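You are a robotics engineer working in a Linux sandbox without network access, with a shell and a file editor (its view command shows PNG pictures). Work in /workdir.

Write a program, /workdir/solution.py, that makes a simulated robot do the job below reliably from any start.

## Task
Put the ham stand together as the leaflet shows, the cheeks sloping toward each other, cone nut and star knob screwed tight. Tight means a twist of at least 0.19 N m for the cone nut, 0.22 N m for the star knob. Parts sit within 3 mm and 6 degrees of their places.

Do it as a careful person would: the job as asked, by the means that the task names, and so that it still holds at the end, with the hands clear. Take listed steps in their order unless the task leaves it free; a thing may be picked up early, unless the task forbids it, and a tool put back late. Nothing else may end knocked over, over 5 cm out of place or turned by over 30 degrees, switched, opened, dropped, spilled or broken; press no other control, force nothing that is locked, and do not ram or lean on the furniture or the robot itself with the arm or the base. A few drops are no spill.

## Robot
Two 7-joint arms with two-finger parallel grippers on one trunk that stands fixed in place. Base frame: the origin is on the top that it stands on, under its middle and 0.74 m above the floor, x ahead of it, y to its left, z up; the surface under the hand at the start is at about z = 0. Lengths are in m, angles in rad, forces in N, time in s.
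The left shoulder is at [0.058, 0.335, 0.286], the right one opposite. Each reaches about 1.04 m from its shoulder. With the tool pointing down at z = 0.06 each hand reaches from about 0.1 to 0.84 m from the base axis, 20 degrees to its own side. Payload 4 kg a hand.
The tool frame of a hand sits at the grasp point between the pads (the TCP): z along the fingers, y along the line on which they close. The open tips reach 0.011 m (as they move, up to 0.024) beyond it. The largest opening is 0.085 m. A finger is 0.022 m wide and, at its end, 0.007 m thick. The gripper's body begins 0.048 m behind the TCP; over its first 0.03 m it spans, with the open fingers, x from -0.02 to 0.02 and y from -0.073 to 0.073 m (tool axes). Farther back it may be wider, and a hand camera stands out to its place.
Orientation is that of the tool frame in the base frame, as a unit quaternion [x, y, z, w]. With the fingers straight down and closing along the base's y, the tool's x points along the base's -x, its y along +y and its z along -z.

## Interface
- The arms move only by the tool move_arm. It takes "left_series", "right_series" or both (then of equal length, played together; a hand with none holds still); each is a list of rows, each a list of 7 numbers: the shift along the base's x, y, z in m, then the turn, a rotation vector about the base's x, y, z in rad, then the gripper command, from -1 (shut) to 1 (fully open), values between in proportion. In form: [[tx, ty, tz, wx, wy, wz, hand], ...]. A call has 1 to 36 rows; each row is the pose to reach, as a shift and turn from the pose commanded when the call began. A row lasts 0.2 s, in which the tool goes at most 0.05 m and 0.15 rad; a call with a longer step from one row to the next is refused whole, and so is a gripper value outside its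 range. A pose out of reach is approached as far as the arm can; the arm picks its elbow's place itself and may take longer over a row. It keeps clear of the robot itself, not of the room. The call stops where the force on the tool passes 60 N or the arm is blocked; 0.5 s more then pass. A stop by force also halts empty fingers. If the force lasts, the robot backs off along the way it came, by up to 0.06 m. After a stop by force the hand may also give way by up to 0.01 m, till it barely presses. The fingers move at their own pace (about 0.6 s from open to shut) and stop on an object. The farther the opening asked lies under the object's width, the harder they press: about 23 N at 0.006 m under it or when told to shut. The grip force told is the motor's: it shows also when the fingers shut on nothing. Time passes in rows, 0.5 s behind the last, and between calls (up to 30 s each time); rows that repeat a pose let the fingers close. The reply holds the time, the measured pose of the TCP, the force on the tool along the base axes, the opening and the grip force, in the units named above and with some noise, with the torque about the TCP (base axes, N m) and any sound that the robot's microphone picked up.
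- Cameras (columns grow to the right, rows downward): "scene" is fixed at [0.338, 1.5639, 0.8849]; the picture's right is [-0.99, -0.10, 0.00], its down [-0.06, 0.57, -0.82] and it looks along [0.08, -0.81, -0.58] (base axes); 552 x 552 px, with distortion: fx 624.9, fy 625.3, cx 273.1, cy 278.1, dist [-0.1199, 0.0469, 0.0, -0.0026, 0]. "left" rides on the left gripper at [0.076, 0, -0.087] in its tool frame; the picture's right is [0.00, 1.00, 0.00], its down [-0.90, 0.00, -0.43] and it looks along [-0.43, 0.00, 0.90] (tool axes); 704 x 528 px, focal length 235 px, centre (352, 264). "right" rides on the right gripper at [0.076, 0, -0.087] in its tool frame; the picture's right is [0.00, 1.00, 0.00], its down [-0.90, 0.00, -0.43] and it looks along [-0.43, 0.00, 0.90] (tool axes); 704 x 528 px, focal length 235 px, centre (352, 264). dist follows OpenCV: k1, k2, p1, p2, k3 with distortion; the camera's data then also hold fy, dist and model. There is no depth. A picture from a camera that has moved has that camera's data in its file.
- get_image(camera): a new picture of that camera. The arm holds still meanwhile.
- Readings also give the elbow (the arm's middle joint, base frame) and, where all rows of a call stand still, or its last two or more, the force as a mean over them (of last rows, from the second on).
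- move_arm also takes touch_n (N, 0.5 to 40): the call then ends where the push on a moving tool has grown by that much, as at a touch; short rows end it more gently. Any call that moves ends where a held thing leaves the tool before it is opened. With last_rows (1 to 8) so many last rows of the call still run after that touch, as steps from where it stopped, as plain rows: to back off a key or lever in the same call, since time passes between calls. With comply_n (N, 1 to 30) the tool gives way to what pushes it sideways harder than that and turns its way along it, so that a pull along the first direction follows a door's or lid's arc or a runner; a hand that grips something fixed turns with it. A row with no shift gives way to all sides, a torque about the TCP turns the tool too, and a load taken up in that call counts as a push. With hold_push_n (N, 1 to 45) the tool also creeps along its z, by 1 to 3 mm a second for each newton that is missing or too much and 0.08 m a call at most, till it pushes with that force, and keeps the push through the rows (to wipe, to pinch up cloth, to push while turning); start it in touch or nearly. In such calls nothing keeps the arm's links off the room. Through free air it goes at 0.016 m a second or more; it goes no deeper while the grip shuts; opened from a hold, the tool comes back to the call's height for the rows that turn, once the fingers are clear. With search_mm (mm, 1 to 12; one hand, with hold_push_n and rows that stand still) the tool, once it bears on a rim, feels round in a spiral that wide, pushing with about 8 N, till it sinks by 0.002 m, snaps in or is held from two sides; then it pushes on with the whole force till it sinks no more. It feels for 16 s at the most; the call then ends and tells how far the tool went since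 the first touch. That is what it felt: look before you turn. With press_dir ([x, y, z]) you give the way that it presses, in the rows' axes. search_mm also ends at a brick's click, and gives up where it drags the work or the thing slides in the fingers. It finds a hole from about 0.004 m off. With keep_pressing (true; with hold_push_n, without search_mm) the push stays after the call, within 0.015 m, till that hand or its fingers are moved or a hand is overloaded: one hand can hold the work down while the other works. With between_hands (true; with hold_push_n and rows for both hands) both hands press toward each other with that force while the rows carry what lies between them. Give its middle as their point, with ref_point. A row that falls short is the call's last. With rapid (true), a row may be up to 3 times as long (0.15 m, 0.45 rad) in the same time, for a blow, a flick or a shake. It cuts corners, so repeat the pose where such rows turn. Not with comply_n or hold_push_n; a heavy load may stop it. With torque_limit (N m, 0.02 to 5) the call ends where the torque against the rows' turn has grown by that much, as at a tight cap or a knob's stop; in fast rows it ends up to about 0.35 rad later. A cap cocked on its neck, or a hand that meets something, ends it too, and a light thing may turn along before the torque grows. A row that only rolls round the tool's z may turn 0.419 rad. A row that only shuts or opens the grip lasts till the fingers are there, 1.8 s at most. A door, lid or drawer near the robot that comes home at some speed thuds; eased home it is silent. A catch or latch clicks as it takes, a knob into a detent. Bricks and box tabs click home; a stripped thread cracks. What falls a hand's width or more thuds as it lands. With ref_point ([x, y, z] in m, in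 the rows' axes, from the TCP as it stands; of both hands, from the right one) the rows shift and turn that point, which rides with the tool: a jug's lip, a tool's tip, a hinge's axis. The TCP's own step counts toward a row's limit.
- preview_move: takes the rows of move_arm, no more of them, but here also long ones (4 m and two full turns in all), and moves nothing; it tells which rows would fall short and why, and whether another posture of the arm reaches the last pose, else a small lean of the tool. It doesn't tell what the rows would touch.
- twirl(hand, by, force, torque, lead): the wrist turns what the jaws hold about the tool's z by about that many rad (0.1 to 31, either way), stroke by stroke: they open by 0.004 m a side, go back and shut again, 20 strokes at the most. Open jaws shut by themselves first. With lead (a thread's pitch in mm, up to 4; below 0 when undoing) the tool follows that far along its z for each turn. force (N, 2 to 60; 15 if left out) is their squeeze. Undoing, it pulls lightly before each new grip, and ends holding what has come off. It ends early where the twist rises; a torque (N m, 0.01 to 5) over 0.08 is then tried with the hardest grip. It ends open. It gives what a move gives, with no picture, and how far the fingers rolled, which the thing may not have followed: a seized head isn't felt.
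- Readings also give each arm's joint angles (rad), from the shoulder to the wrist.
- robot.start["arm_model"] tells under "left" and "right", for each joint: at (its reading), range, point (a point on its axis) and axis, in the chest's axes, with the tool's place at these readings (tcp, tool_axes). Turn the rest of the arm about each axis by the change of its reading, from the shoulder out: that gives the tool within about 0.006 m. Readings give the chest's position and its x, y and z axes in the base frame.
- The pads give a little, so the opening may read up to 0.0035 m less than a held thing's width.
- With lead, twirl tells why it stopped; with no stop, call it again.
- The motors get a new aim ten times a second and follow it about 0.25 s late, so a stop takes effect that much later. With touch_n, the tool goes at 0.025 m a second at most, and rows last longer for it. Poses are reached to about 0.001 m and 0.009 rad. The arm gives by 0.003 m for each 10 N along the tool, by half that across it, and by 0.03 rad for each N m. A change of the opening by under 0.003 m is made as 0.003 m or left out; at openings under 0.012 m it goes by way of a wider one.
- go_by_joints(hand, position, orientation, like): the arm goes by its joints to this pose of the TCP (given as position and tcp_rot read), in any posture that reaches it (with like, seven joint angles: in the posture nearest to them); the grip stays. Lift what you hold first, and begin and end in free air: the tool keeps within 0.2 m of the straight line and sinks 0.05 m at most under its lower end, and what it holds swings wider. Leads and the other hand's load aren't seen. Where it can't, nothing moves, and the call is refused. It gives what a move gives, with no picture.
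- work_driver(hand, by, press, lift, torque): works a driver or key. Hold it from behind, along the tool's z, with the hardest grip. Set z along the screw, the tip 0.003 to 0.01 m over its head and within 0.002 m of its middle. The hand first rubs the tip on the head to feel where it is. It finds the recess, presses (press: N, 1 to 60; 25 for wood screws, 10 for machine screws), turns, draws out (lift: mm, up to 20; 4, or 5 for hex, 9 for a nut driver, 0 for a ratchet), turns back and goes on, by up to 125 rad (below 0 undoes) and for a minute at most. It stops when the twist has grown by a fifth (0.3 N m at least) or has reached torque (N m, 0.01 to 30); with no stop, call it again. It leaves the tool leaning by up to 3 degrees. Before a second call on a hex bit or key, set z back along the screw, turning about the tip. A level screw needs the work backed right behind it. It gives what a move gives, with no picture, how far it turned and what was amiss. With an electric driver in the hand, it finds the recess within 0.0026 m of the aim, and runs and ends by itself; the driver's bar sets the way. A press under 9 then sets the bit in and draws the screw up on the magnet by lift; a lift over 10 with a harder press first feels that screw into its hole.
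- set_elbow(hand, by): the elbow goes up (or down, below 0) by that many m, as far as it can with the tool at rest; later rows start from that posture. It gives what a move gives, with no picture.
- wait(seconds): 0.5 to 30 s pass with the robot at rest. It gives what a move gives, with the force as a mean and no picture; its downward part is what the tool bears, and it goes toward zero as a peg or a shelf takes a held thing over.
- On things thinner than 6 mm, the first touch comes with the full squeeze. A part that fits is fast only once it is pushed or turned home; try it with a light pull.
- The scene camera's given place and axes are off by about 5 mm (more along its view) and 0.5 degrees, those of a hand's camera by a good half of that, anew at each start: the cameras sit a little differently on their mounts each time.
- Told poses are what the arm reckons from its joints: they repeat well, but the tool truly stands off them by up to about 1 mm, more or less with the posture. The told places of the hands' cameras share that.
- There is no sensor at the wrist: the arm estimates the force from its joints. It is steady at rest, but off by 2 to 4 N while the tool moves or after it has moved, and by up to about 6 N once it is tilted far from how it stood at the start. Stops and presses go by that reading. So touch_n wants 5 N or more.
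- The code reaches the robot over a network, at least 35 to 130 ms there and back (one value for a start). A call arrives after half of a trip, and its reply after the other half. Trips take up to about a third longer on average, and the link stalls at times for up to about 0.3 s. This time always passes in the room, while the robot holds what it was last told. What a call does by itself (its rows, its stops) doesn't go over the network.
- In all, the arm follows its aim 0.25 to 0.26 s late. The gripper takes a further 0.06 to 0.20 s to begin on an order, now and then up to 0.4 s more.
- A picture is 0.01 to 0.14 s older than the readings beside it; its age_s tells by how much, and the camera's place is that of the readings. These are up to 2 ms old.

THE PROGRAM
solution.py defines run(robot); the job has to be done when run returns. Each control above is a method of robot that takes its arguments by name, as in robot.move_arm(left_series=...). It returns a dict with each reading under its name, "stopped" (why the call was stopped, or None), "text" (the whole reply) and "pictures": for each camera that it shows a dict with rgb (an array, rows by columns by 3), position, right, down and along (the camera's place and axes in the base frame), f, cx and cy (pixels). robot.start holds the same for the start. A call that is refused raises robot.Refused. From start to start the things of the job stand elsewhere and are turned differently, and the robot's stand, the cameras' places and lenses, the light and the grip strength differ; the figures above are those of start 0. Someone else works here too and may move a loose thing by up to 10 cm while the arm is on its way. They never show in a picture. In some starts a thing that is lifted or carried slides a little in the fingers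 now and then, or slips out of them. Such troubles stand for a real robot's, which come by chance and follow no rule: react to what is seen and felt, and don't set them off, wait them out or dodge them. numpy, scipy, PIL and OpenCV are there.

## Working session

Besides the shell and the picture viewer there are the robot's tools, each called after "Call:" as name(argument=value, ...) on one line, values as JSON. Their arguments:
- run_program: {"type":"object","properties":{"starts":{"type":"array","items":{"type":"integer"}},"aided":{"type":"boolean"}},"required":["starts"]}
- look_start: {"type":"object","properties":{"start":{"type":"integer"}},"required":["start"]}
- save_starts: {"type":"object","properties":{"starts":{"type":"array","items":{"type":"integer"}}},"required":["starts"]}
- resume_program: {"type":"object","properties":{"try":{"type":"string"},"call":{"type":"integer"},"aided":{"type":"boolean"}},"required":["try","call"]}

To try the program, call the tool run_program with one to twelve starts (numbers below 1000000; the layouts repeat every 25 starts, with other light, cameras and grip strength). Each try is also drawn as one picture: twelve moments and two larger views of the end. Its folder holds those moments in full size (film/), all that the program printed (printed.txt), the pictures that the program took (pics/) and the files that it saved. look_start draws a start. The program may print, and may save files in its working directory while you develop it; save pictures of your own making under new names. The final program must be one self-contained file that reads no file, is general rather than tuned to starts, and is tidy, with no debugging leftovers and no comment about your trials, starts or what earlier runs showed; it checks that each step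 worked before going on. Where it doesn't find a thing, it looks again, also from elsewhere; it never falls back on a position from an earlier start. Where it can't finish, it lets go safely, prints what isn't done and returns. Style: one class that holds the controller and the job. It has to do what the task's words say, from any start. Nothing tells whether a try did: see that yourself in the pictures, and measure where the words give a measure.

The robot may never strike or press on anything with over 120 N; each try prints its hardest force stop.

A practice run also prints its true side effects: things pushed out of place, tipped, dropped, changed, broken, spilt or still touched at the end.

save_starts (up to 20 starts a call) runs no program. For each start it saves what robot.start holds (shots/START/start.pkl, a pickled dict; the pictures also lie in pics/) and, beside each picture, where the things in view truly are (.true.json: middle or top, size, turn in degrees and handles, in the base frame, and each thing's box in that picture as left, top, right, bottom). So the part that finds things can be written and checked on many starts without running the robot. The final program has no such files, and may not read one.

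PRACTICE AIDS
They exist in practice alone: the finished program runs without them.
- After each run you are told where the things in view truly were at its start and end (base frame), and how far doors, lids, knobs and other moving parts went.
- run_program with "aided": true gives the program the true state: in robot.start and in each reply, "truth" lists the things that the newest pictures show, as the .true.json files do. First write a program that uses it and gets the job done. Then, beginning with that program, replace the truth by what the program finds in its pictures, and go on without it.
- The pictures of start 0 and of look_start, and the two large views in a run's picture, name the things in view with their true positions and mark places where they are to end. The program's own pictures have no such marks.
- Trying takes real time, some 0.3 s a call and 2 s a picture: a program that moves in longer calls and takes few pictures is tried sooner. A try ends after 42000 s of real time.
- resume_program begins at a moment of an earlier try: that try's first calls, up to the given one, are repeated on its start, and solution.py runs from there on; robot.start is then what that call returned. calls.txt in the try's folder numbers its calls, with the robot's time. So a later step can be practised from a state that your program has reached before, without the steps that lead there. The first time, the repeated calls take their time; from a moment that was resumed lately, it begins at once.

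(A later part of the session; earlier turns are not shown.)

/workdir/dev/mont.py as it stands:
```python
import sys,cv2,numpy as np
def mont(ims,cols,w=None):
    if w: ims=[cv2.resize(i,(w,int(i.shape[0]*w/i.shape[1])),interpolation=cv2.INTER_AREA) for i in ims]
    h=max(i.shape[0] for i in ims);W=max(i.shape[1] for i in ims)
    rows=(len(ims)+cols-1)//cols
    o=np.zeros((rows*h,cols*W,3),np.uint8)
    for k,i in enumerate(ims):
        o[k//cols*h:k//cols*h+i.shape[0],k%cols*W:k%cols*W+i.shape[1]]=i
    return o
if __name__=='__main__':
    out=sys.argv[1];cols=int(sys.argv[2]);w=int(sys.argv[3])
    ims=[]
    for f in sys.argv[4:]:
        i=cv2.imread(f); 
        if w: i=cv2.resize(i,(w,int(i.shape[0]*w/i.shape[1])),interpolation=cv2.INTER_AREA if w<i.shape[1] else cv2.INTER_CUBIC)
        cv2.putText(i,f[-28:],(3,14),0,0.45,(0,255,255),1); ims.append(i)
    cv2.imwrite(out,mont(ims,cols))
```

```bash
cd /workdir && cat dev/src/f_finding.py dev/src/g_job.py
```

```text
    # ------------------------------------------------------------ looking

    def view_from(self, camera):
        """A camera's newest picture as a view, which knows what the robot hides in it."""
        view = make_view(self.state["pictures"][camera])
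        view.mount, view.aim = self.mounts[camera], None
        view.screens = [(np.eye(4), MAST, 0)] + [(np.eye(4), self.arm_solids(hand), 0) for hand in HANDS if hand != camera]
        view.held = {load.thing.name: load.thing.place for load in self.loads.values() if load}
        if camera in HANDS:
            view.screens += [(self.tool(camera), hand_screens(self.opening(camera)), 0.002),
                             (pose(self.shoulders[camera] * (1, 1, 0)), COLUMN, 0)]
        return view

    def look(self, camera):
        self.order("get_image", camera=camera)
        return self.view_from(camera)

    def among(self, views, thing, searching=False):
        """Views in which the other known things hide what stands behind them."""
        found = []
        for view in views:
            others = [(view.held.get(other.name, other.place), other.kind.model, 0.5 * MM)
                      for other in self.things.values() if other is not thing]
            found.append(Record(**{**vars(view), "screens": view.screens + others}))
            if searching:
                found[-1].depth = depth_map(found[-1])
                if not view.cues:
                    read_cues(view)
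        return found

    def viewpoints(self, hand, point, distance):
        """Tool poses from which the hand's camera faces a point, and what each one costs."""
        lean, bearing, roll, farther = np.reshape(np.meshgrid(
            (0, 0.3, 0.6), np.arange(8) * np.pi / 4, np.arange(12) * np.pi / 6, (1, 1.2, 1.5, 2)), (4, -1))
        tools = spin(bearing) @ spin(lean, Y) @ spin(roll - bearing) @ spin(np.pi, X)
        eyes = tools @ CAMERA
        tools[:, :3, 3] = point - distance * farther[:, None] * eyes[:, :3, 2] - eyes[:, :3, 3]
        gaps, slack = self.room(hand, tools, self.body(hand), self.obstacles(hand))
        costs = np.where((gaps > 0.025) & (slack > 0.1), 4 * (farther - 1) + 1 - slack.clip(None, 1), np.inf)
        others = [(thing.place, thing.kind.bulk, 0.01) for thing in self.things.values()
                  if length((carry(thing.place, thing.kind.middle[None])[0] - point)[:2]) > 0.03]
        costs += 3 * hidden((tools @ CAMERA)[:, :3, 3], point + 0.02 * Z, others)
        return tools, costs + 0.15 * length(turn_between(self.tool(hand), tools))

    def view_of(self, hand, point, distance, earlier=(), steep=1.0):
        """Takes the camera to face a point, if it can from above, and unlike earlier views."""
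        tools, costs = self.viewpoints(hand, point, distance)
        eyes = tools @ CAMERA
        costs += 3 * steep * eyes[:, 2, 2]
        alike = [view.told for view in earlier if view.aim is not None and length(view.aim - point) < 0.1]
        if alike:
            costs -= np.min([4 * length(eyes[:, :3, 2] - told[:3, 2]).clip(0, 0.6)
                             + 0.3 * length(turn_between(told, eyes)) for told in alike], axis=0)
        for choice in np.argsort(costs)[:4]:
            if np.isfinite(costs[choice]) and self.travel(hand, tools[choice]):
                break
        view = self.look(hand)
        view.aim = point
        return view

    def least_seen(self, views, centre, radius):
        """The spot on the table, about a centre, that is most worth another look."""
        spots = centre * (1, 1, 0) + radius * np.reshape(np.mgrid[-1:1:25j, -1:1:25j, 0:1], (3, -1)).T
        spots += np.outer(self.ground(spots) + 0.02, Z)
        need = np.exp(-2 * (length((spots - centre)[:, :2]) / radius) ** 2)
        need *= clearance(spots[:, None], 0, [obstacle(thing.place, thing.kind.bulk) for thing in self.things.values()]) > 0
        for view in self.among(views, None):
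            local = carry(inverse(eye_of(view)), spots)
            shown = project(view, local)[1] & ~hidden(spots, eye_of(view)[:3, 3], view.screens)
            need *= np.exp(-shown * view.focal / length(local) / 400)
        need = ndimage.gaussian_filter(need.reshape(25, 25), 1.5).ravel()
        for view in views:
            if view.aim is not None:
                need *= length(spots - view.aim).clip(0, 0.15)
        return spots[need.argmax()]

    def calibrate(self, views):
        """Finds how a camera sits on its hand, from views of the board taken from several sides."""
        board = self.things["board"]
        place = fit(board.kind.model, board.place, self.among(views, board), (0.01, 0.01, 0.001, 0, 0, 0.05),
                    reaches=(14, 10, 8, 6, 4, 3, 2, 2, 2, 2), calibrate=True)[0]
        self.note(board, settle(board.kind, place[None], self.among(views, board, True), LYING)[0])

    def take_turn(self, hand):
        """Makes a hand the working one. On its first turn it calibrates its camera."""
        if hand != self.working:
            self.park(HANDS[hand == "left"])
            self.working = hand
        if hand not in self.calibrated:
            views = []
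            for _ in range(6):
                views.append(self.view_of(hand, self.things["board"].place[:3, 3] + 0.04 * Z, 0.25, views, 0))
            self.calibrate(views)
            self.calibrated.add(hand)

    def nearer_hand(self, point):
        return min(HANDS, key=lambda hand: length((point - self.shoulders[hand])[:2]) - 0.3 * (hand == self.working))

    # ------------------------------------------------------------ finding things

    def note(self, thing, place):
        """Notes where a thing is; what has been built goes along with the board."""
        if thing.kind.name == "board":
            for part in self.built:
                part.place = place @ inverse(thing.place) @ part.place
        thing.place = place
        self.things[thing.name] = thing

    def ground(self, spots):
        """How high a part would lie at these spots: on the table, the board or a block."""
        heights = np.zeros(len(spots))
        for thing in self.things.values():
            if thing.kind.name in ("board", "block", "holder"):
                corner = thing.kind.model.solids[0].max(axis=0)
                heights[(np.abs(carry(inverse(thing.place), spots)[:, :2]) < corner[:2]).all(axis=1)] = corner[2]
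        return heights

    def scatter(self, kind, spots, tumbled):
        """Guesses of how a thing lies at these spots: on one of its sides, or if it has tumbled, leaning on something."""
        count, chance = len(spots), self.chance
        rests = chance.integers(len(kind.rests), size=count)
        places = spin(chance.uniform(0, 2 * np.pi, count)) @ kind.rests[rests]
        heights = self.ground(spots) * bool(kind.grips)
        heights -= kind.tenon * ((heights > 0) & (rests == 0) & (chance.uniform(size=count) < 0.7))
        if tumbled:
            places = pose(turn=chance.normal(size=(count, 3)) * 0.35) @ places
            lowest = carry(places, kind.outline[::len(kind.outline) // 40 + 1])[..., 2].min(axis=1)
            heights = chance.uniform(0, heights + 0.01) - lowest
        return pose(spots + np.outer(heights, Z)) @ places

    def seek(self, thing, views, centre, radius, tumbled=False):
        """The place within a radius at which the views show a thing best, and the merit of that place."""
        kind, views, chance = thing.kind, self.among(views, thing, True), self.chance
        count, size = int(3000 + 50000 * radius), 0.004 + 0.1 * min(kind.radius, 0.12)
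        spots = centre * (1, 1, 0) + radius * np.sqrt(chance.uniform(size=(count, 1))) * (
            spin(chance.uniform(0, 2 * np.pi, count))[:, :3, 0])
        scores = likeness(kind, self.scatter(kind, spots, tumbled), views, 2 * size, 12)
        spots = np.repeat(spots[np.argsort(-scores)[:500]], 20, axis=0) + chance.normal(size=(10000, 3)) * (size, size, 0)
        places = climb(kind, self.scatter(kind, spots, tumbled), views, np.array([1, 1, *[tumbled] * 3, 1]), chance)
        return settle(kind, places, views, LOOSE if tumbled else LYING)

    def survey(self):
        """Finds the board, then the other things round it, from above anything that may stand on the table."""
        board, middle = Record(name="board", kind=KINDS["board"]), np.array([0.45, 0, 0])
        views = [self.view_from(camera) for camera in self.state["pictures"]]
        for hand in HANDS:
            self.wake(hand)
        for _ in range(8):
            place, merit = self.seek(board, views, middle, 0.8)
            if merit > LIKELY:
                break
            spot = self.least_seen(views, middle, 0.7)
            views.append(self.view_of(self.nearer_hand(spot), spot, 0.42, views))
        self.require(merit > LIKELY, "the board was not found")
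        self.note(board, place)
        hand = self.working = self.nearer_hand(place[:3, 3])
        self.park(HANDS[hand == "left"])

        missing = [Record(name=name, kind=KINDS[name]) for name in ("leaflet", "block", "holder")]
        missing += [Record(name=step.name, kind=step.kind) for step in sorted(STEPS, key=lambda step: -step.kind.radius)]
        views = []
        while missing and len(views) < 18:
            for _ in range(3 if views else 6):
                views.append(self.view_of(hand, self.least_seen(views, board.place[:3, 3], 0.55), 0.4, views))
            self.calibrate(views)
            for thing in missing:
                place, merit = self.seek(thing, views, board.place[:3, 3], 0.6 if thing.name == "leaflet" else 0.8)
                if merit > LIKELY:
                    self.note(thing, place)
            missing = [thing for thing in missing if thing.name not in self.things]
        lost = [thing.name for thing in missing if thing.kind.grips]
        self.require(not lost, "not found: " + ", ".join(lost))
        self.unseen = []

    def track(self, thing, view):
        """Corrects a thing's place from a view. Tells whether the view confirms it."""
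        place, support = fit(thing.kind.model, thing.place, self.among([view], thing), LYING)
        if support > 0.45:
            self.note(thing, place)
        return support > 0.45

    def locate(self, thing):
        """Looks closely at a thing where it should be. If it is not there, searches further and further round."""
        kind, views = thing.kind, []
        centre = aim = carry(thing.place, kind.middle[None])[0]
        reach = 0.12 + kind.radius
        self.unseen = [obstacle(pose(centre * (1, 1, 0)), hulls([lathe((reach / MM, 0), (reach / MM, kind.height / MM))]))]
        try:
            for radius in np.linspace(0.12, 0.75, 10):
                target = self.least_seen(views, centre, radius) if aim is None else aim
                hand = self.nearer_hand(target)
                self.take_turn(hand)
                if not self.loads[hand]:
                    self.set_jaws(hand, FULL_OPENING)
                for _ in range(1 if aim is None else 2):
                    views.append(self.view_of(hand, target, 0.3 if aim is None else 0.17 + 0.8 * kind.radius, views))
                place, merit = settle(kind, thing.place[None], self.among(views, thing, True), LYING)
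                for tumbled in (False, True):
                    if merit < SURE and (kind.grips or not tumbled):
                        other, other_merit = self.seek(thing, views, centre, radius, tumbled)
                        if other_merit > merit + 0.02:
                            place, merit = other, other_merit
                middle = carry(place, kind.middle[None])[0]
                close = aim is not None and length((middle - aim)[:2]) < 0.05
                if merit > LIKELY and close:
                    return self.note(thing, place)
                aim = middle if merit > 0.7 * LIKELY and not close else None
            raise RuntimeError(f"the {thing.name} was not found")
        finally:
            self.unseen = []

    # ------------------------------------------------------------ planning a grip

    def strain(self, hand, thing, tools, opening):
        """What it costs to have the hand open round a thing at these poses; infinite where it can't be."""
        costs = np.full(tools.shape[:-2], np.inf)
        able = (tools[..., 2, 3] - 0.1 * tools[..., 2, 2] > 0.05) & (posture(self.shoulders[hand], tools).slack > 0)
        both = np.stack([tools[able], tools[able] @ pose(-STAND_OFF * Z)])
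        gaps, slack = self.room(hand, both, hand_balls(opening), self.obstacles(hand, [thing.name]))
        strain = 2 * (1 - slack).clip(0) ** 2 + 150 * (0.008 - gaps).clip(0) + 0.5 * (hand not in self.calibrated)
        costs[able] = np.where((gaps > 0.0003) & (slack > 0), strain, np.inf).max(axis=0)
        return costs

    def grip_costs(self, hand, thing, places, putting=False):
        """For each place, look-alike turn and grip of a thing, the cost of taking it there or of putting it there."""
        grips = thing.kind.grips
        tools = np.array([grip.held if putting else grip.tool for grip in grips])
        tools = pose(0.004 * putting * Z) @ places[..., None, None, :, :] @ thing.kind.twins[:, None] @ tools
        openings = np.array([grip.width + RELEASE if putting else grip.opening for grip in grips])
        costs = np.zeros(tools.shape[:-2])
        for opening in set(openings):
            costs[..., openings == opening] = self.strain(hand, thing, tools[..., openings == opening, :, :], opening)
        return costs

    def seat(self, step):
        return self.things[step.parent].place @ step.seat

    def seat_costs(self, hand, thing, step):
        """The cost of seating a thing with each of its grips. A screwed part has to be held from straight above."""
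        seats = np.array([pose(height * Z) @ self.seat(step) for height in (-0.002, step.travel + HOVER)])
        costs = self.grip_costs(hand, thing, seats, True).max(axis=0).min(axis=0)
        return costs + [np.inf if step.torque and grip.held[2, 2] > -0.99 else grip.cost for grip in thing.kind.grips]

    def free_spots(self, thing):
        """Places on the table with room round them, between the parts, where a thing can be set down."""
        others = [other for other in self.things.values() if other is not thing]
        corners = np.array([other.place[:2, 3] for other in self.things.values()] + [(0.3, 0)])
        spots = np.reshape(np.meshgrid(np.arange(0.2, 0.75, 0.03), np.arange(-0.7, 0.7, 0.03), 0.02), (3, -1)).T
        edges = ConvexHull(corners).equations
        spots = spots[(spots[:, :2] @ edges[:, :2].T + edges[:, 2]).max(axis=1) < 0]
        gaps = np.min([clearance(spots[:, None] + Z, 0, [obstacle(pose(Z) @ other.place, other.kind.bulk)], 0.12)
                       for other in others], axis=0)
        reach = np.min([np.abs(length(spots - shoulder * (1, 1, 0)) - 0.48) for shoulder in self.shoulders.values()], axis=0)
        merit, chosen = np.where(gaps > thing.kind.outline[:, :2].max() + 0.015, gaps - 0.2 * reach, -np.inf), []
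        while len(chosen) < 8 and np.isfinite(merit).any():
            chosen.append(spots[merit.argmax()] * (1, 1, 0))
            merit[length(spots - spots[merit.argmax()]) < 0.08] = -np.inf
        return np.array(chosen).reshape(-1, 3)

    def plan(self, thing, step):
        """The best hand and grip for a thing: straight to its seat, or else by way of stops on the table."""
        kind = thing.kind
        picks = np.array([self.grip_costs(hand, thing, thing.place) for hand in HANDS])
        onward = seats = np.array([self.seat_costs(hand, thing, step) for hand in HANDS])
        if (picks + seats[:, None]).min() > REGRIP_COST:
            turns = spin(np.arange(12) * np.pi / 6)
            stops = np.array([pose(spot) @ turn @ rest for spot in self.free_spots(thing) for rest in kind.rests
                              for turn in turns[:1 if len(kind.twins) >= 12 and rest[2, 2] > 0.99 else 12]])
            puts, takes = (np.array([self.grip_costs(hand, thing, stops, putting).min(axis=1) for hand in HANDS])
                           for putting in (True, False))
            puts += REGRIP_COST + 0.3 * np.array([grip.cost for grip in kind.grips])
            for _ in range(3):
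                by_stop = puts + (takes + onward[:, None]).min(axis=(0, 2))[:, None]
                onward = np.minimum(seats, by_stop.min(axis=1))
        costs = picks + onward[:, None]
        self.require(np.isfinite(costs.min()), f"no hand can take the {step.name} to its place")
        hand, twin, grip = np.unravel_index(costs.argmin(), costs.shape)
        stop = stops[by_stop[hand, :, grip].argmin()] if onward[hand, grip] < seats[hand, grip] else None
        return Record(cost=costs.min(), hand=HANDS[hand], twin=kind.twins[twin], grip=kind.grips[grip], stop=stop)

    # ------------------------------------------------------------ handling

    @staticmethod
    def require(condition, trouble):
        if not condition:
            raise RuntimeError(trouble)

    def pick(self, thing, step):
        """Takes a thing and lifts it clear. Returns the plan that the grip was chosen for."""
        for _ in range(5):
            plan = self.plan(thing, step)
            hand, grip, expected = plan.hand, plan.grip, thing.place
            self.take_turn(hand)
            self.set_jaws(hand, max(grip.opening, 0.06))
            self.require(self.travel(hand, thing.place @ plan.twin @ grip.tool @ pose(-STAND_OFF * Z)),
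                         f"the {hand} hand can't get to the {step.name}")
            if not self.track(thing, self.look(hand)):
                self.find(thing)
            elif apart(thing.place, expected) < 0.012:
                break
        else:
            raise RuntimeError(f"the {step.name} doesn't stay where it was seen")
        thing.place = thing.place @ plan.twin
        tool = thing.place @ grip.tool
        self.set_jaws(hand, grip.opening)
        self.glide(hand, tool @ pose(-0.06 * Z))
        self.require(not self.glide(hand, tool, touch_n=10), f"the way to the {step.name} is blocked")
        self.set_jaws(hand, 0)
        self.require(abs(self.opening(hand) - grip.width) < 0.005, f"the grip missed the {step.name}")
        self.loads[hand] = Record(thing=thing, grip=grip, place=inverse(grip.held))
        self.glide(hand, pose(0.045 * Z) @ tool, 0.008, rest=1)
        self.check_load(hand, self.look(hand))
        return plan

    def check_load(self, hand, view):
        """Measures how the thing lies in the fingers now."""
        load, tool = self.loads[hand], self.tool(hand)
        place, support = fit(load.thing.kind.model, tool @ load.place, [view], (0.003, 0.001, 0.003, 0.02, 0.05, 0.02), tool)
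        self.require(support > 0.4 and self.opening(hand) > load.grip.width - 0.003, "the thing has left the fingers")
        load.place, load.thing.place = inverse(tool) @ place, place

    def let_go(self, hand):
        """Opens the fingers and draws the hand back along them."""
        load = self.loads[hand]
        load.thing.place = self.tool(hand) @ load.place
        self.set_jaws(hand, load.grip.width + RELEASE)
        self.loads[hand] = None
        self.glide(hand, self.tool(hand) @ pose(-STAND_OFF * Z), 0.01, rest=1)

    def best_twin(self, hand, place):
        """Among the look-alike turns of a place, the one at which the carried thing is put down most easily."""
        load = self.loads[hand]
        places = place @ load.thing.kind.twins
        tools = pose(0.004 * Z) @ places @ inverse(load.place)
        costs = self.strain(hand, load.thing, tools, load.grip.width + RELEASE).clip(None, 100)
        polar = np.array([to_polar(self.shoulders[hand], tool) for tool in (self.tool(hand), *tools)])
        return load.thing.kind.twins[np.argmin(costs + 0.5 * polar_span(polar[1:] - polar[0]))]

    def set_down(self, hand, stop):
        """Stands the carried thing on the table."""
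        load, stop = self.loads[hand], stop @ self.best_twin(hand, stop)
        self.require(self.travel(hand, pose(0.03 * Z) @ stop @ inverse(load.place)), "the way to a free spot is blocked")
        self.check_load(hand, self.look(hand))
        self.glide(hand, pose(0.006 * Z) @ stop @ inverse(load.place))
        self.nudge(hand, -0.009 * Z, 0.001, touch_n=5)
        self.let_go(hand)

    def line_up(self, hand, step):
        """Brings the carried thing right over its seat, seeing both in one picture. Returns the seat."""
        load, parent = self.loads[hand], self.things[step.parent]
        twin, lift = self.best_twin(hand, self.seat(step)), pose((step.travel + HOVER) * Z)
        self.require(self.travel(hand, pose(0.03 * Z) @ lift @ self.seat(step) @ twin @ inverse(load.place)),
                     f"the {step.name} can't be carried to its place")
        for _ in range(4):
            view = self.look(hand)
            self.check_load(hand, view)
            self.require(self.track(parent, view), f"the {step.parent} isn't where it was")
            seat = self.seat(step) @ twin
            if len(load.thing.kind.twins) >= 12:
                seat = seat @ spin(turn_between(seat, load.thing.place)[2])
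            off = inverse(lift @ seat) @ load.thing.place
            if length(off[:3, 3] * (1, 1, 0.2)) < 0.0006 and length(turn_between(np.eye(4), off)) < 0.012:
                break
            self.glide(hand, lift @ seat @ inverse(load.place), 0.008, rest=1)
        return seat
```

```bash
cd /workdir && cat dev/aid.py dev/lib.py dev/x1.py dev/x2.py dev/plantest.py dev/fits.py dev/build.sh dev/det1.py
```

```text
# ================================================================ development only
import pickle, time, traceback
np.set_printoptions(precision=4, suppress=True, linewidth=200)
TRUE_KINDS = {"ham stand board": "board", "stand post": "post", "stand arm": "arm", "hoof rest": "hoof", "side cheek": "cheek",
              "steel dish": "dish", "cone nut": "nut", "star knob": "knob", "cheek holder": "holder", "parts block": "block", "leaflet": "leaflet"}


def true_place(t):
    k = TRUE_KINDS[t["name"]]
    K = KINDS[k]
    yaw = np.radians(t["yaw"] + (180 if k == "cheek" else 0))
    if k == "nut" and t["tilt"] > 45:
        return pose((*t["centre"][:2], 0), (0, 0, yaw)) @ K.rests[1]
    if k == "leaflet":
        return pose((*t["centre"][:2], 0), (0, 0, yaw))
    p = pose(t["centre"], (0, 0, yaw)) @ pose(-K.middle)
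    if abs(p[2, 3]) < .0015: p[2, 3] = 0
    return p


def brief(T):
    return f"{T[:3,3].round(4)} z{T[:3,2].round(3)} yaw {np.degrees(heading(T[:3,0])):.2f}"


def overlay(pairs, view, size=420, pad=14, whole=False):
    P = []
    for model, place in pairs:
        e = visible_edges(model, place, view, 2.0)
        P.append(project(view, carry(inverse(eye_of(view)) @ place, e.points))[0])
    px = P[0]
    if not len(px) or whole: px = np.array([[0, 0], view.rgb.shape[1::-1]])
    c = (px.min(0) + px.max(0)) / 2; s = size / ((px.max(0) - px.min(0)).max() + 2 * pad)
    M = np.array([[s, 0, size / 2 - s * c[0]], [0, s, size / 2 - s * c[1]]])
    im = cv2.warpAffine(np.ascontiguousarray(view.rgb[..., ::-1]), M, (size, size), flags=cv2.INTER_CUBIC)
    for px, col in zip(P, [(0, 255, 0), (255, 0, 255), (0, 255, 255)] * 9):
        for p in px * s + M[:, 2]: cv2.circle(im, (int(p[0] * 16), int(p[1] * 16)), 12, col, -1, cv2.LINE_AA, 4)
    return im


_fit = fit
SHOTS = []


def fit(model, place, views, freedom, *a, **k):
    new, support = _fit(model, place, views, freedom, *a, **k)
    if Dev.trace:
        name = [n for n, K in KINDS.items() if K.model is model][0]
        d = inverse(place) @ new
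        print(f"     fit#{len(SHOTS)} {name} {support:.2f} {brief(new)} d {((new - place)[:3,3]*1000).round(1)} {np.degrees(turn_between(place,new)).round(1)}")
        im = overlay([(model, new)], views[-1], 320, 25); cv2.putText(im, f"{len(SHOTS)} {name} {support:.2f}", (3, 14), 0, .5, (0, 255, 255), 1); SHOTS.append(im)
    return new, support


_out = open("log.txt", "w") if __name__ == "<run_path>" else None
say = print


def print(*a, **k):
    say(*a, **k, file=_out, flush=True)


class Dev(HamStand):
    trace = False

    def find(self, thing):
        print("   FIND", thing.name); thing.place = true_place(self.truth[thing.name])

    def plan(self, thing, step):
        t = time.time(); p = super().plan(thing, step)
        print(f"   plan {step.name} {p.hand} cost {p.cost:.2f} grip {brief(p.grip.tool)} stop", None if p.stop is None else brief(p.stop), f"{time.time()-t:.1f}s")
        return p

    def tell(self, *names):
        print("   TRUTH", [(n, self.truth[n]["centre"], self.truth[n]["yaw"], self.truth[n]["tilt"]) for n in names])

    loud = False

    def __init__(self, robot):
        super().__init__(robot)
        self.calls, self.pics, self.truth = 0, [], {}
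        self.note_truth()

    def note_truth(self):
        for t in self.state.get("truth") or []:
            k = TRUE_KINDS.get(t["name"])
            if k == "cheek":
                old = [n for n in self.truth if n.startswith("cheek")]
                d = [np.linalg.norm(np.subtract(self.truth[n]["centre"], t["centre"])) for n in old]
                k = old[int(np.argmin(d))] if old and (min(d) < .02 or len(old) == 2) else "cheek" + str(len(old))
            if k: self.truth[k] = t

    def from_truth(self):
        for n, t in self.truth.items():
            self.things[n] = Record(name=n, kind=KINDS[TRUE_KINDS[t["name"]]], place=true_place(t))

    def order(self, control, **a):
        self.calls += 1
        r = super().order(control, **a)
        self.note_truth()
        hand = a.get("hand") or ("left" if "left_series" in a else "right")
        if control == "get_image":
            self.pics.append(dict(self.state["pictures"][a["camera"]], camera=a["camera"], truth=self.state.get("truth"), call=self.calls,
                                  state={k: v for k, v in self.state.items() if k.startswith(("left_", "right_"))}))
        elif r or self.loud or ("reach" in self.state["text"] and control != "set_elbow") or control not in ("move_arm", "set_elbow") or len(a) > 1 + (control == "set_elbow"):
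            extra = " | ".join(l for l in self.state["text"].split("\n") if not l.startswith(("left_", "right_", "chest", "clock", "left joints", "right joints")))
            print(f"  [{self.calls}] {control}", {k: v for k, v in a.items() if "series" not in k}, "t", self.state["clock"], self.state[hand + "_position"], "F", self.state[hand + "_wrist_force"],
                  "T", self.state[hand + "_wrist_torque"], "w", self.opening(hand), self.state[hand + "_grasp_force"], extra)
        return r

    def travel(self, hand, goal):
        t = time.time()
        ok = super().travel(hand, goal)
        print(f"  [{self.calls}] travel", hand, ok, brief(goal), self.state[hand + "_joint angles"], f"slack {posture(self.shoulders[hand], goal).slack:.2f} cpu {time.time()-t:.1f}")
        return ok

    def save(self, name="state"):
        pickle.dump({k: v for k, v in vars(self).items() if k not in ("robot", "state", "pics")}, open(f"{name}.pkl", "wb"))

    def dump(self):
        pickle.dump(self.pics, open("pics.pkl", "wb")); pickle.dump(SHOTS, open("fits.pkl", "wb"))
import glob,sys,os
for f in sorted(glob.glob('/workdir/dev/src/*.py')):
    pass
_src=''.join(open(f).read() for f in sorted(glob.glob('/workdir/dev/src/*.py')))+open('/workdir/dev/aid.py').read()
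open('/tmp/_all.py','w').write(_src)
exec(compile(_src,'/tmp/_all.py','exec'))
from mont import mont
def rundir(n): return glob.glob(f'/workdir/runs/{n:03d}_*' if isinstance(n,int) else f'/workdir/runs/{n[0]:03d}_start{n[1]}')[0]
def pics(n): return pickle.load(open(rundir(n)+'/pics.pkl','rb'))
def saved(n,name='state'): return Record(**pickle.load(open(rundir(n)+f'/{name}.pkl','rb')))
def tool_of(p):
    h=p['camera'];return pose(p['state'][h+'_position'],Rotation.from_quat(p['state'][h+'_tcp_rot']).as_rotvec())
def view_of(p,mounts=None):
    v=make_view(p)
    if mounts is not None:v.mount=mounts[p['camera']]
    if p['camera'] in HANDS: v.screens=[(tool_of(p),hand_screens(p['state'][p['camera']+'_gripper_width']),0.002)]
    return v
def show(ims,cols,f='/workdir/v/a.png'): cv2.imwrite(f,mont(ims,cols))


def run(robot):
    j = Dev(robot); Dev.trace = True
    try:
        j.from_truth()
        for h in HANDS: j.wake(h); print(h, j.state[h + "_joint angles"])
        j.unseen = []
        hand = "left" if j.things["board"].place[1, 3] > 0 else "right"
        j.take_turn(hand); j.from_truth()
        for step, n in zip(STEPS, ["dish", "nut", "cheek0", "cheek1", "post", "arm", "knob", "hoof"]):
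          t = j.things[n]; print("=====", n, j.calls); j.save(n)
          for attempt in range(3):
           try:
            while True:
                p = j.pick(t, step); j.tell(n); hand = p.hand
                if p.stop is None: break
                j.set_down(hand, p.stop); j.track(t, j.look(hand)); j.tell(n)
            seat = j.line_up(hand, step); j.tell(n, step.parent)
            def depth(): d = inverse(seat) @ j.tool(hand) @ j.loads[hand].place; print("depth", brief(d)); return d[2, 3]
            j.nudge(hand, -(step.travel + HOVER + 0.003) * Z, 0.002, touch_n=6)
            d = depth()
            if step.torque:
                j.look(hand); j.tell(n)
                j.set_jaws(hand, j.loads[hand].grip.width + .009); j.look(hand); j.tell(n)
                for k in range(4):
                    j.order("twirl", hand=hand, by=12, lead=1.0, force=20, torque=0.28)
                    txt = j.state["text"]
                    j.look(hand); j.tell(n, "board"); depth()
                    if "twist" in txt: break
            elif n != "dish":
                if d > step.travel - .003:
                    j.rows(hand, np.zeros((4, 6)), hold_push_n=12, search_mm=3, press_dir=[0, 0, -1]); depth()
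                j.rows(hand, np.zeros((10, 6)), hold_push_n=30, press_dir=[0, 0, -1]); depth()
                j.look(hand); j.tell(n)
                j.nudge(hand, .006 * Z, rest=2, touch_n=20); depth()
            j.let_go(hand); t.place = seat
            j.track(t, j.look(hand)); j.tell(n, "board"); print("RESULT", brief(inverse(seat) @ t.place))
            break
           except RuntimeError as e:
            print("TROUBLE", e); say(n, e)
            j.loads = {h: None for h in HANDS}; j.set_jaws(j.working, .06); j.look(j.working); j.look("scene"); j.tell(n); j.find(t)
    finally:
        j.dump()


def run(robot):
    j = Dev(robot)
    try:
        for c, p in robot.start["pictures"].items():
            j.pics.append(dict(p, camera=c, truth=j.state["truth"], call=0, state={k: v for k, v in j.state.items() if k.startswith(("left_", "right_"))}))
        board = true_place(j.truth["board"])
        hand = "left" if board[1, 3] > 0 else "right"
        j.park(HANDS[hand == "left"])
        towards = unit((board[:3, 3] - j.shoulders[hand]) * (1, 1, 0))
        for k in (-2, -1, 0, 1, 2):
            j.view_of(hand, board[:3, 3] + 0.27 * spin(k * 1.2 * (1 if hand == "right" else -1))[:3, :3] @ towards, 0.42)
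        j.look("scene")
    finally:
        j.dump()
import sys;sys.path.insert(0,'/workdir/dev')
from lib import *
import lib
from truth import load
class Fake:
    def __init__(s,st): s.start=st;s.st=dict(st);s.n=0
    def move_arm(s,**a):
        for h in HANDS:
            if h+'_series' in a:
                R=np.array(a[h+'_series']);r=R[-1];s.n+=len(R)
                D=np.vstack([np.zeros(7),R]);assert len(R)<=36 and length(np.diff(D[:,:3],axis=0)).max()<.05
                T=pose(s.st[h+'_position'],(Rotation.from_rotvec(r[3:6])*Rotation.from_quat(s.st[h+'_tcp_rot'])).as_rotvec());T[:3,3]+=r[:3]
                s.st.update({h+'_position':T[:3,3],h+'_tcp_rot':Rotation.from_matrix(T[:3,:3]).as_quat(),h+'_gripper_width':(r[6]+1)*.0425,
                  h+'_elbow':posture(np.array([.06,.33 if h=='left' else -.33,.286]),T).elbow})
        return dict(s.st,text='',stopped=None)
    def set_elbow(s,**a): return dict(s.st,text='',stopped=None)
    def get_image(s,camera): return dict(text='',stopped=None,pictures=s.start['pictures'])
def put(j,hand,T):
    j.state=dict(j.state);j.state[hand+'_position']=T[:3,3];j.state[hand+'_tcp_rot']=Rotation.from_matrix(T[:3,:3]).as_quat();j.state[hand+'_elbow']=posture(j.shoulders[hand],T).elbow
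def park(j,h): put(j,h,from_polar(j.shoulders[h],np.array([[1.3 if h=='left' else -1.3,.35,.42,0,0,0]]))[0])
def setup(s):
    T,st=load(s);st=dict(st,truth=T);j=Dev(Fake(st));j.from_truth();j.unseen=[]
    for h in HANDS: park(j,h)
    j.calibrated={"left" if j.things["board"].place[1,3]>0 else "right"}
    return j
if __name__=='__main__':
  for s in map(int,sys.argv[1:]) if len(sys.argv)>1 else range(25):
    j=setup(s);out=[];used=set();t0=time.time()
    for step in STEPS:
        c=[t for t in j.things.values() if t.kind is KINDS[step.kind] and t.name not in used]
        if not c or step.parent not in j.things: out.append(step.kind+':?');continue
        t=c[0];used.add(t.name);txt=step.kind+':'
        for k in range(4):
            try:p=HamStand.plan(j,t,step)
            except RuntimeError: txt+='FAIL';break
            T=t.place@p.twin@p.grip.tool
            txt+=f"{p.hand[0]}{p.cost:.1f}/{np.degrees(np.arccos(-T[2,2].clip(-1,1))):.0f}"
            if p.stop is None:break
            t.place=p.stop;txt+='>'
        t.place=j.seat(step);out.append(txt)
    say(s,' '.join(out),f'{time.time()-t0:.0f}s')
import sys,glob,pickle,cv2
from mont import mont
# fits.py RUN START idx...
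d=f'/workdir/runs/{int(sys.argv[1]):03d}_start{sys.argv[2]}';S=pickle.load(open(d+'/fits.pkl','rb'))
idx=[]
for a in sys.argv[3:]:
    idx+=list(range(int(a.split('-')[0]),int(a.split('-')[-1])+1))
cv2.imwrite('/workdir/v/a.png',mont([S[i] for i in idx],min(5,len(idx))))
#!/bin/bash
# build.sh [extra dev files...] : concatenates the sources (and dev add-ons) into solution.py
cd /workdir; cat dev/src/*.py "$@" > solution.py; python3 -c "import ast;ast.parse(open('/workdir/solution.py').read())" && wc -l solution.py
import sys;sys.path.insert(0,'/workdir/dev')
from lib import *
import lib
def err(kind,a,b):
    e=[length(carry(a@t,kind.outline)-carry(b,kind.outline)).mean() for t in kind.twins];return min(e)*1000
def lay(kind,spots,chance,rests):
    r=np.array(kind.rests)[chance.choice(rests,len(spots))]
    return pose(spots)@spin(chance.uniform(0,2*np.pi,len(spots)))@r
def among(v,things,name):
    w=Record(**{**vars(v),'screens':v.screens+[(p,k.model,.0005) for n,(k,p) in things.items() if n!=name]})
    if not v.cues: read_cues(v)
    w.depth=depth_map(w);return w
def seek(kind,V,centre,radius,chance,z=0,rests=(0,)):
    n=30000;a=chance.uniform(0,2*np.pi,n);r=radius*np.sqrt(chance.uniform(size=n))
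    spots=np.column_stack([centre[0]+r*np.cos(a),centre[1]+r*np.sin(a),np.full(n,z)])
    size=0.004+0.1*min(kind.radius,.12)
    sc=likeness(kind,lay(kind,spots,chance,rests),V,2*size,12)
    spots=np.repeat(spots[np.argsort(-sc)[:500]],16,0);spots[:,:2]+=chance.normal(size=(len(spots),2))*size
    P=climb(kind,lay(kind,spots,chance,rests),V,np.array([1,1,0,0,0,1]),chance)
    F=[lib._fit(kind.model,p,V,(.004,.004,.002,.005,.005,.05)) for p in P]
    L=likeness(kind,np.array([f[0] for f in F]),V,.0005)
    return sorted(zip(L,[f[1] for f in F],[f[0] for f in F]),key=lambda x:-x[0])
if __name__=='__main__':
  t=time.time()
  for k in KINDS: aspects(k)
  say('aspects',time.time()-t)
  for s in map(int,sys.argv[1:]):
    P=pics((17,s));V=[view_of(p) for p in P];M={c:np.eye(4) for c in('left','right','scene')}
    for v,p in zip(V,P):v.mount=M[p['camera']]
    T={}
    for p in P:
        for t in p['truth']:
            if t['name'] in TRUE_KINDS:T[(TRUE_KINDS[t['name']],tuple(t['centre']))]=true_place(t)
    things={};chance=np.random.default_rng(0);say('start',s)
    for name in ['board0','board','leaflet','block','holder','post','arm','cheek','cheek2','dish','nut','knob','hoof']:
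        t0=time.time();k=KINDS[name.strip('02')];name=name.strip('0') 
        first=name=='board' and 'board' not in things
        W=[among(v,things,name) for v in (V[:3] if first else V[3:])]
        c=(.4,0) if first else things['board'][1][:2,3]
        R=seek(k,W,c,.8 if first else .65,chance,.01 if name=='hoof' else 0,(1,) if name=='nut' else (0,))
        things[name]=(k,R[0][2])
        if name=='board' and not first:
            things[name]=(k,lib._fit(k.model,R[0][2],W[:5],(.01,.01,.001,0,0,.05),reaches=(10,8,6,4,3,2,2,2),calibrate=True)[0])
        E=lambda p:min([err(k,p,q) for (n,_),q in T.items() if n==k.name]+[999])
        say(f'  {name:8}',' | '.join(f'{l:.2f} {su:.2f} e{E(p):.0f}' for l,su,p in R),f'{time.time()-t0:.1f}s', '' if E(R[0][2])<8 else '<<<<<<')
```

View /workdir/start0/pics/000_scene.png

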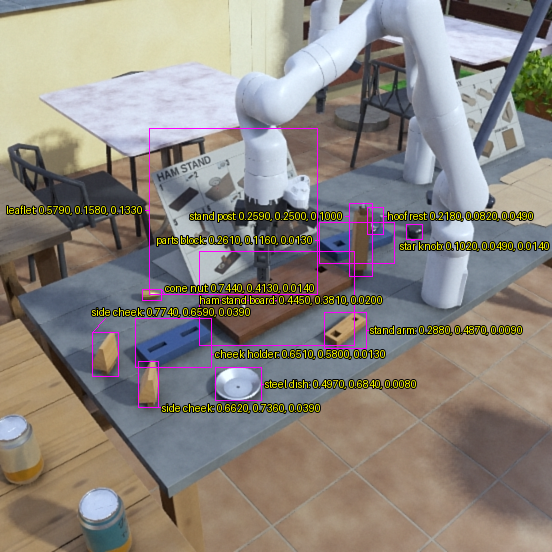

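```bash
cd /workdir && ls runs | tr '\n' ' '; echo; grep -h "twirl" runs/018_start4/log.txt | cut -c1-420 | head -8; grep -h -o "stopped[^|]*" runs/018_*/log.txt | sed 's/[0-9.]\+/N/g' | sort | uniq -c | sort -rn | head; grep -h RESULT runs/018_start{4,13,21}/log.txt | cut -c1-100
```

```text
003_start24 004_start4 005_start4 006_start0 007_start0 008_start0 009_start6 010_start6 011_start4 012_start4 013_start4 014_start9 015_start12 017_start50 017_start53 017_start57 017_start61 017_start65 017_start69 017_start72 017_start74 018_start13 018_start21 018_start4 
  [311] twirl {'hand': 'right', 'by': 12, 'lead': 1.0, 'force': 20, 'torque': 0.28} t 615.2 [0.4338, -0.1676, 0.2323] F [-1.9, 0.3, 0.1] T [0.07, -0.27, 0.09] w 0.0608 0.0 fingers rolled: 12.008 | strokes: 5
  [313] twirl {'hand': 'right', 'by': 12, 'lead': 1.0, 'force': 20, 'torque': 0.28} t 678.3 [0.4342, -0.1678, 0.2308] F [-2.4, 0.1, 0.1] T [0.03, -0.33, 0.0] w 0.0608 0.0 fingers rolled: 12.008 | strokes: 6
  [315] twirl {'hand': 'right', 'by': 12, 'lead': 1.0, 'force': 20, 'torque': 0.28} t 740.5 [0.4343, -0.1671, 0.229] F [-2.5, -0.9, 1.0] T [0.2, -0.34, 0.2] w 0.0608 0.1 fingers rolled: 12.008 | strokes: 6
  [317] twirl {'hand': 'right', 'by': 12, 'lead': 1.0, 'force': 20, 'torque': 0.28} t 757.0 [0.4344, -0.1663, 0.2292] F [-2.8, 0.2, -0.1] T [0.01, -0.38, 0.19] w 0.0611 0.0 fingers rolled: 1.606 | strokes: 3 | stopped: the twist at the wrist rose to the torque asked for
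     17 stopped in row N (right hand): the force on the tool changed by as much as was asked; the commanded pose now lies on the row's line, as far along as the tool got
      4 stopped: the twist at the wrist rose to the torque asked for
      3 stopped in row N (right hand): the held thing left the tool; the commanded pose is now the measured one
      2 stopped in row N (right hand): it sank and bears again, or is held from two sides; the commanded pose is now the measured one
RESULT [ 0.0006 -0.0003  0.0004] z[ 0.001 -0.     1.   ] yaw 0.00
RESULT [-0.0003  0.0011  0.0006] z[-0.001 -0.001  1.   ] yaw 0.22
RESULT [-0.0002  0.0011  0.0012] z[0.003 0.001 1.   ] yaw -0.49
RESULT [-0.0022  0.0006 -0.0015] z[ 0.006 -0.005  1.   ] yaw 0.07
RESULT [ 0.0012 -0.0008 -0.0007] z[-0.01   0.001  1.   ] yaw 0.48
RESULT [0.0008 0.001  0.0009] z[-0.001  0.     1.   ] yaw -0.09
RESULT [-0.0019  0.0019 -0.    ] z[0.    0.001 1.   ] yaw 0.24
RESULT [ 0.0006 -0.0006  0.0005] z[0.001 0.002 1.   ] yaw 0.00
RESULT [ 0.0004 -0.0004  0.0008] z[ 0.001 -0.     1.   ] yaw 0.00
RESULT [-0.0001  0.0008  0.0007] z[-0.002  0.005  1.   ] yaw -0.06
RESULT [-0.0024  0.0005  0.0003] z[-0.001 -0.002  1.   ] yaw -0.45
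RESULT [ 0.0005  0.0004 -0.0014] z[ 0.001 -0.003  1.   ] yaw 0.73
RESULT [0.0009 0.0019 0.0013] z[0.002 0.002 1.   ] yaw -0.33
RESULT [ 0.0008 -0.0003  0.0002] z[-0.003  0.001  1.   ] yaw -0.00
RESULT [-0.0009 -0.0002  0.0005] z[0.    0.001 1.   ] yaw -0.00
RESULT [0.     0.0013 0.0006] z[-0.001  0.001  1.   ] yaw -0.26
RESULT [0. 0. 0.] z[0. 0. 1.] yaw 0.00
```

```bash
cd /workdir && ls runs/018_start4; cat runs/018_start4/printed.txt | tail -30 | cut -c1-300; cat dev/truth.py dev/lay.py
```

```text
arm.pkl
calls.txt
cheek0.pkl
cheek1.pkl
dish.pkl
film
film.png
fits.pkl
hoof.pkl
knob.pkl
log.txt
nut.pkl
pics
pics.pkl
post.pkl
printed.txt
solution.py
nut the thing has left the fingers
nut the cone nut doesn't stay where it was seen
nut the cone nut doesn't stay where it was seen
arm the thing has left the fingers
import json,pickle,numpy as np
def load(s):
    T={}
    for c in ['scene','left','right']:
        for t in json.load(open(f'/workdir/shots/{s}/pics/000_{c}.true.json'))['things']:
            T[(t['name'],tuple(t['centre']))]=t
    return list(T.values()), pickle.load(open(f'/workdir/shots/{s}/start.pkl','rb'))
import numpy as np,cv2
from truth import load
from mont import mont
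ims=[]
for s in range(25):
    T,st=load(s)
    im=np.full((300,380,3),255,np.uint8);k=270
    def P(p):return (int(190-p[1]*k*0.85),int(270-p[0]*k*0.85))
    for y in(.33,-.33): cv2.circle(im,P((.06,y)),9,(0,0,0),-1);cv2.circle(im,P((.06,y)),int(.73*k*.85),(200,200,200),1)
    for h in('left','right'): cv2.drawMarker(im,P(st[h+'_position']),(0,0,255))
    for t in T:
        c=np.array(t['centre'][:2]);sz=t['size'];a=np.radians(t.get('yaw',0) or 0)
        R=np.array([[np.cos(a),-np.sin(a)],[np.sin(a),np.cos(a)]])
        pts=[P(c+R@(np.array([i*sz[0],j*sz[1]])/2)) for i,j in((1,1),(1,-1),(-1,-1),(-1,1))]
        cv2.polylines(im,[np.array(pts)],True,(255,0,0),1)
        n=t['name'].split()[-1]
        if n in('nut','knob','post','dish','rest','arm','cheek'):cv2.putText(im,n[0] if n!='rest' else 'h',(P(c)[0]+4,P(c)[1]-4),0,.4,(0,120,0),1)
        if n=='board':cv2.circle(im,P(c+R@(-.105,0)),3,(0,0,255),-1)
    cv2.putText(im,str(s),(3,16),0,.6,(0,0,0),2);ims.append(im)
print(T[0])
cv2.imwrite('v/a.png',mont(ims,5))
```

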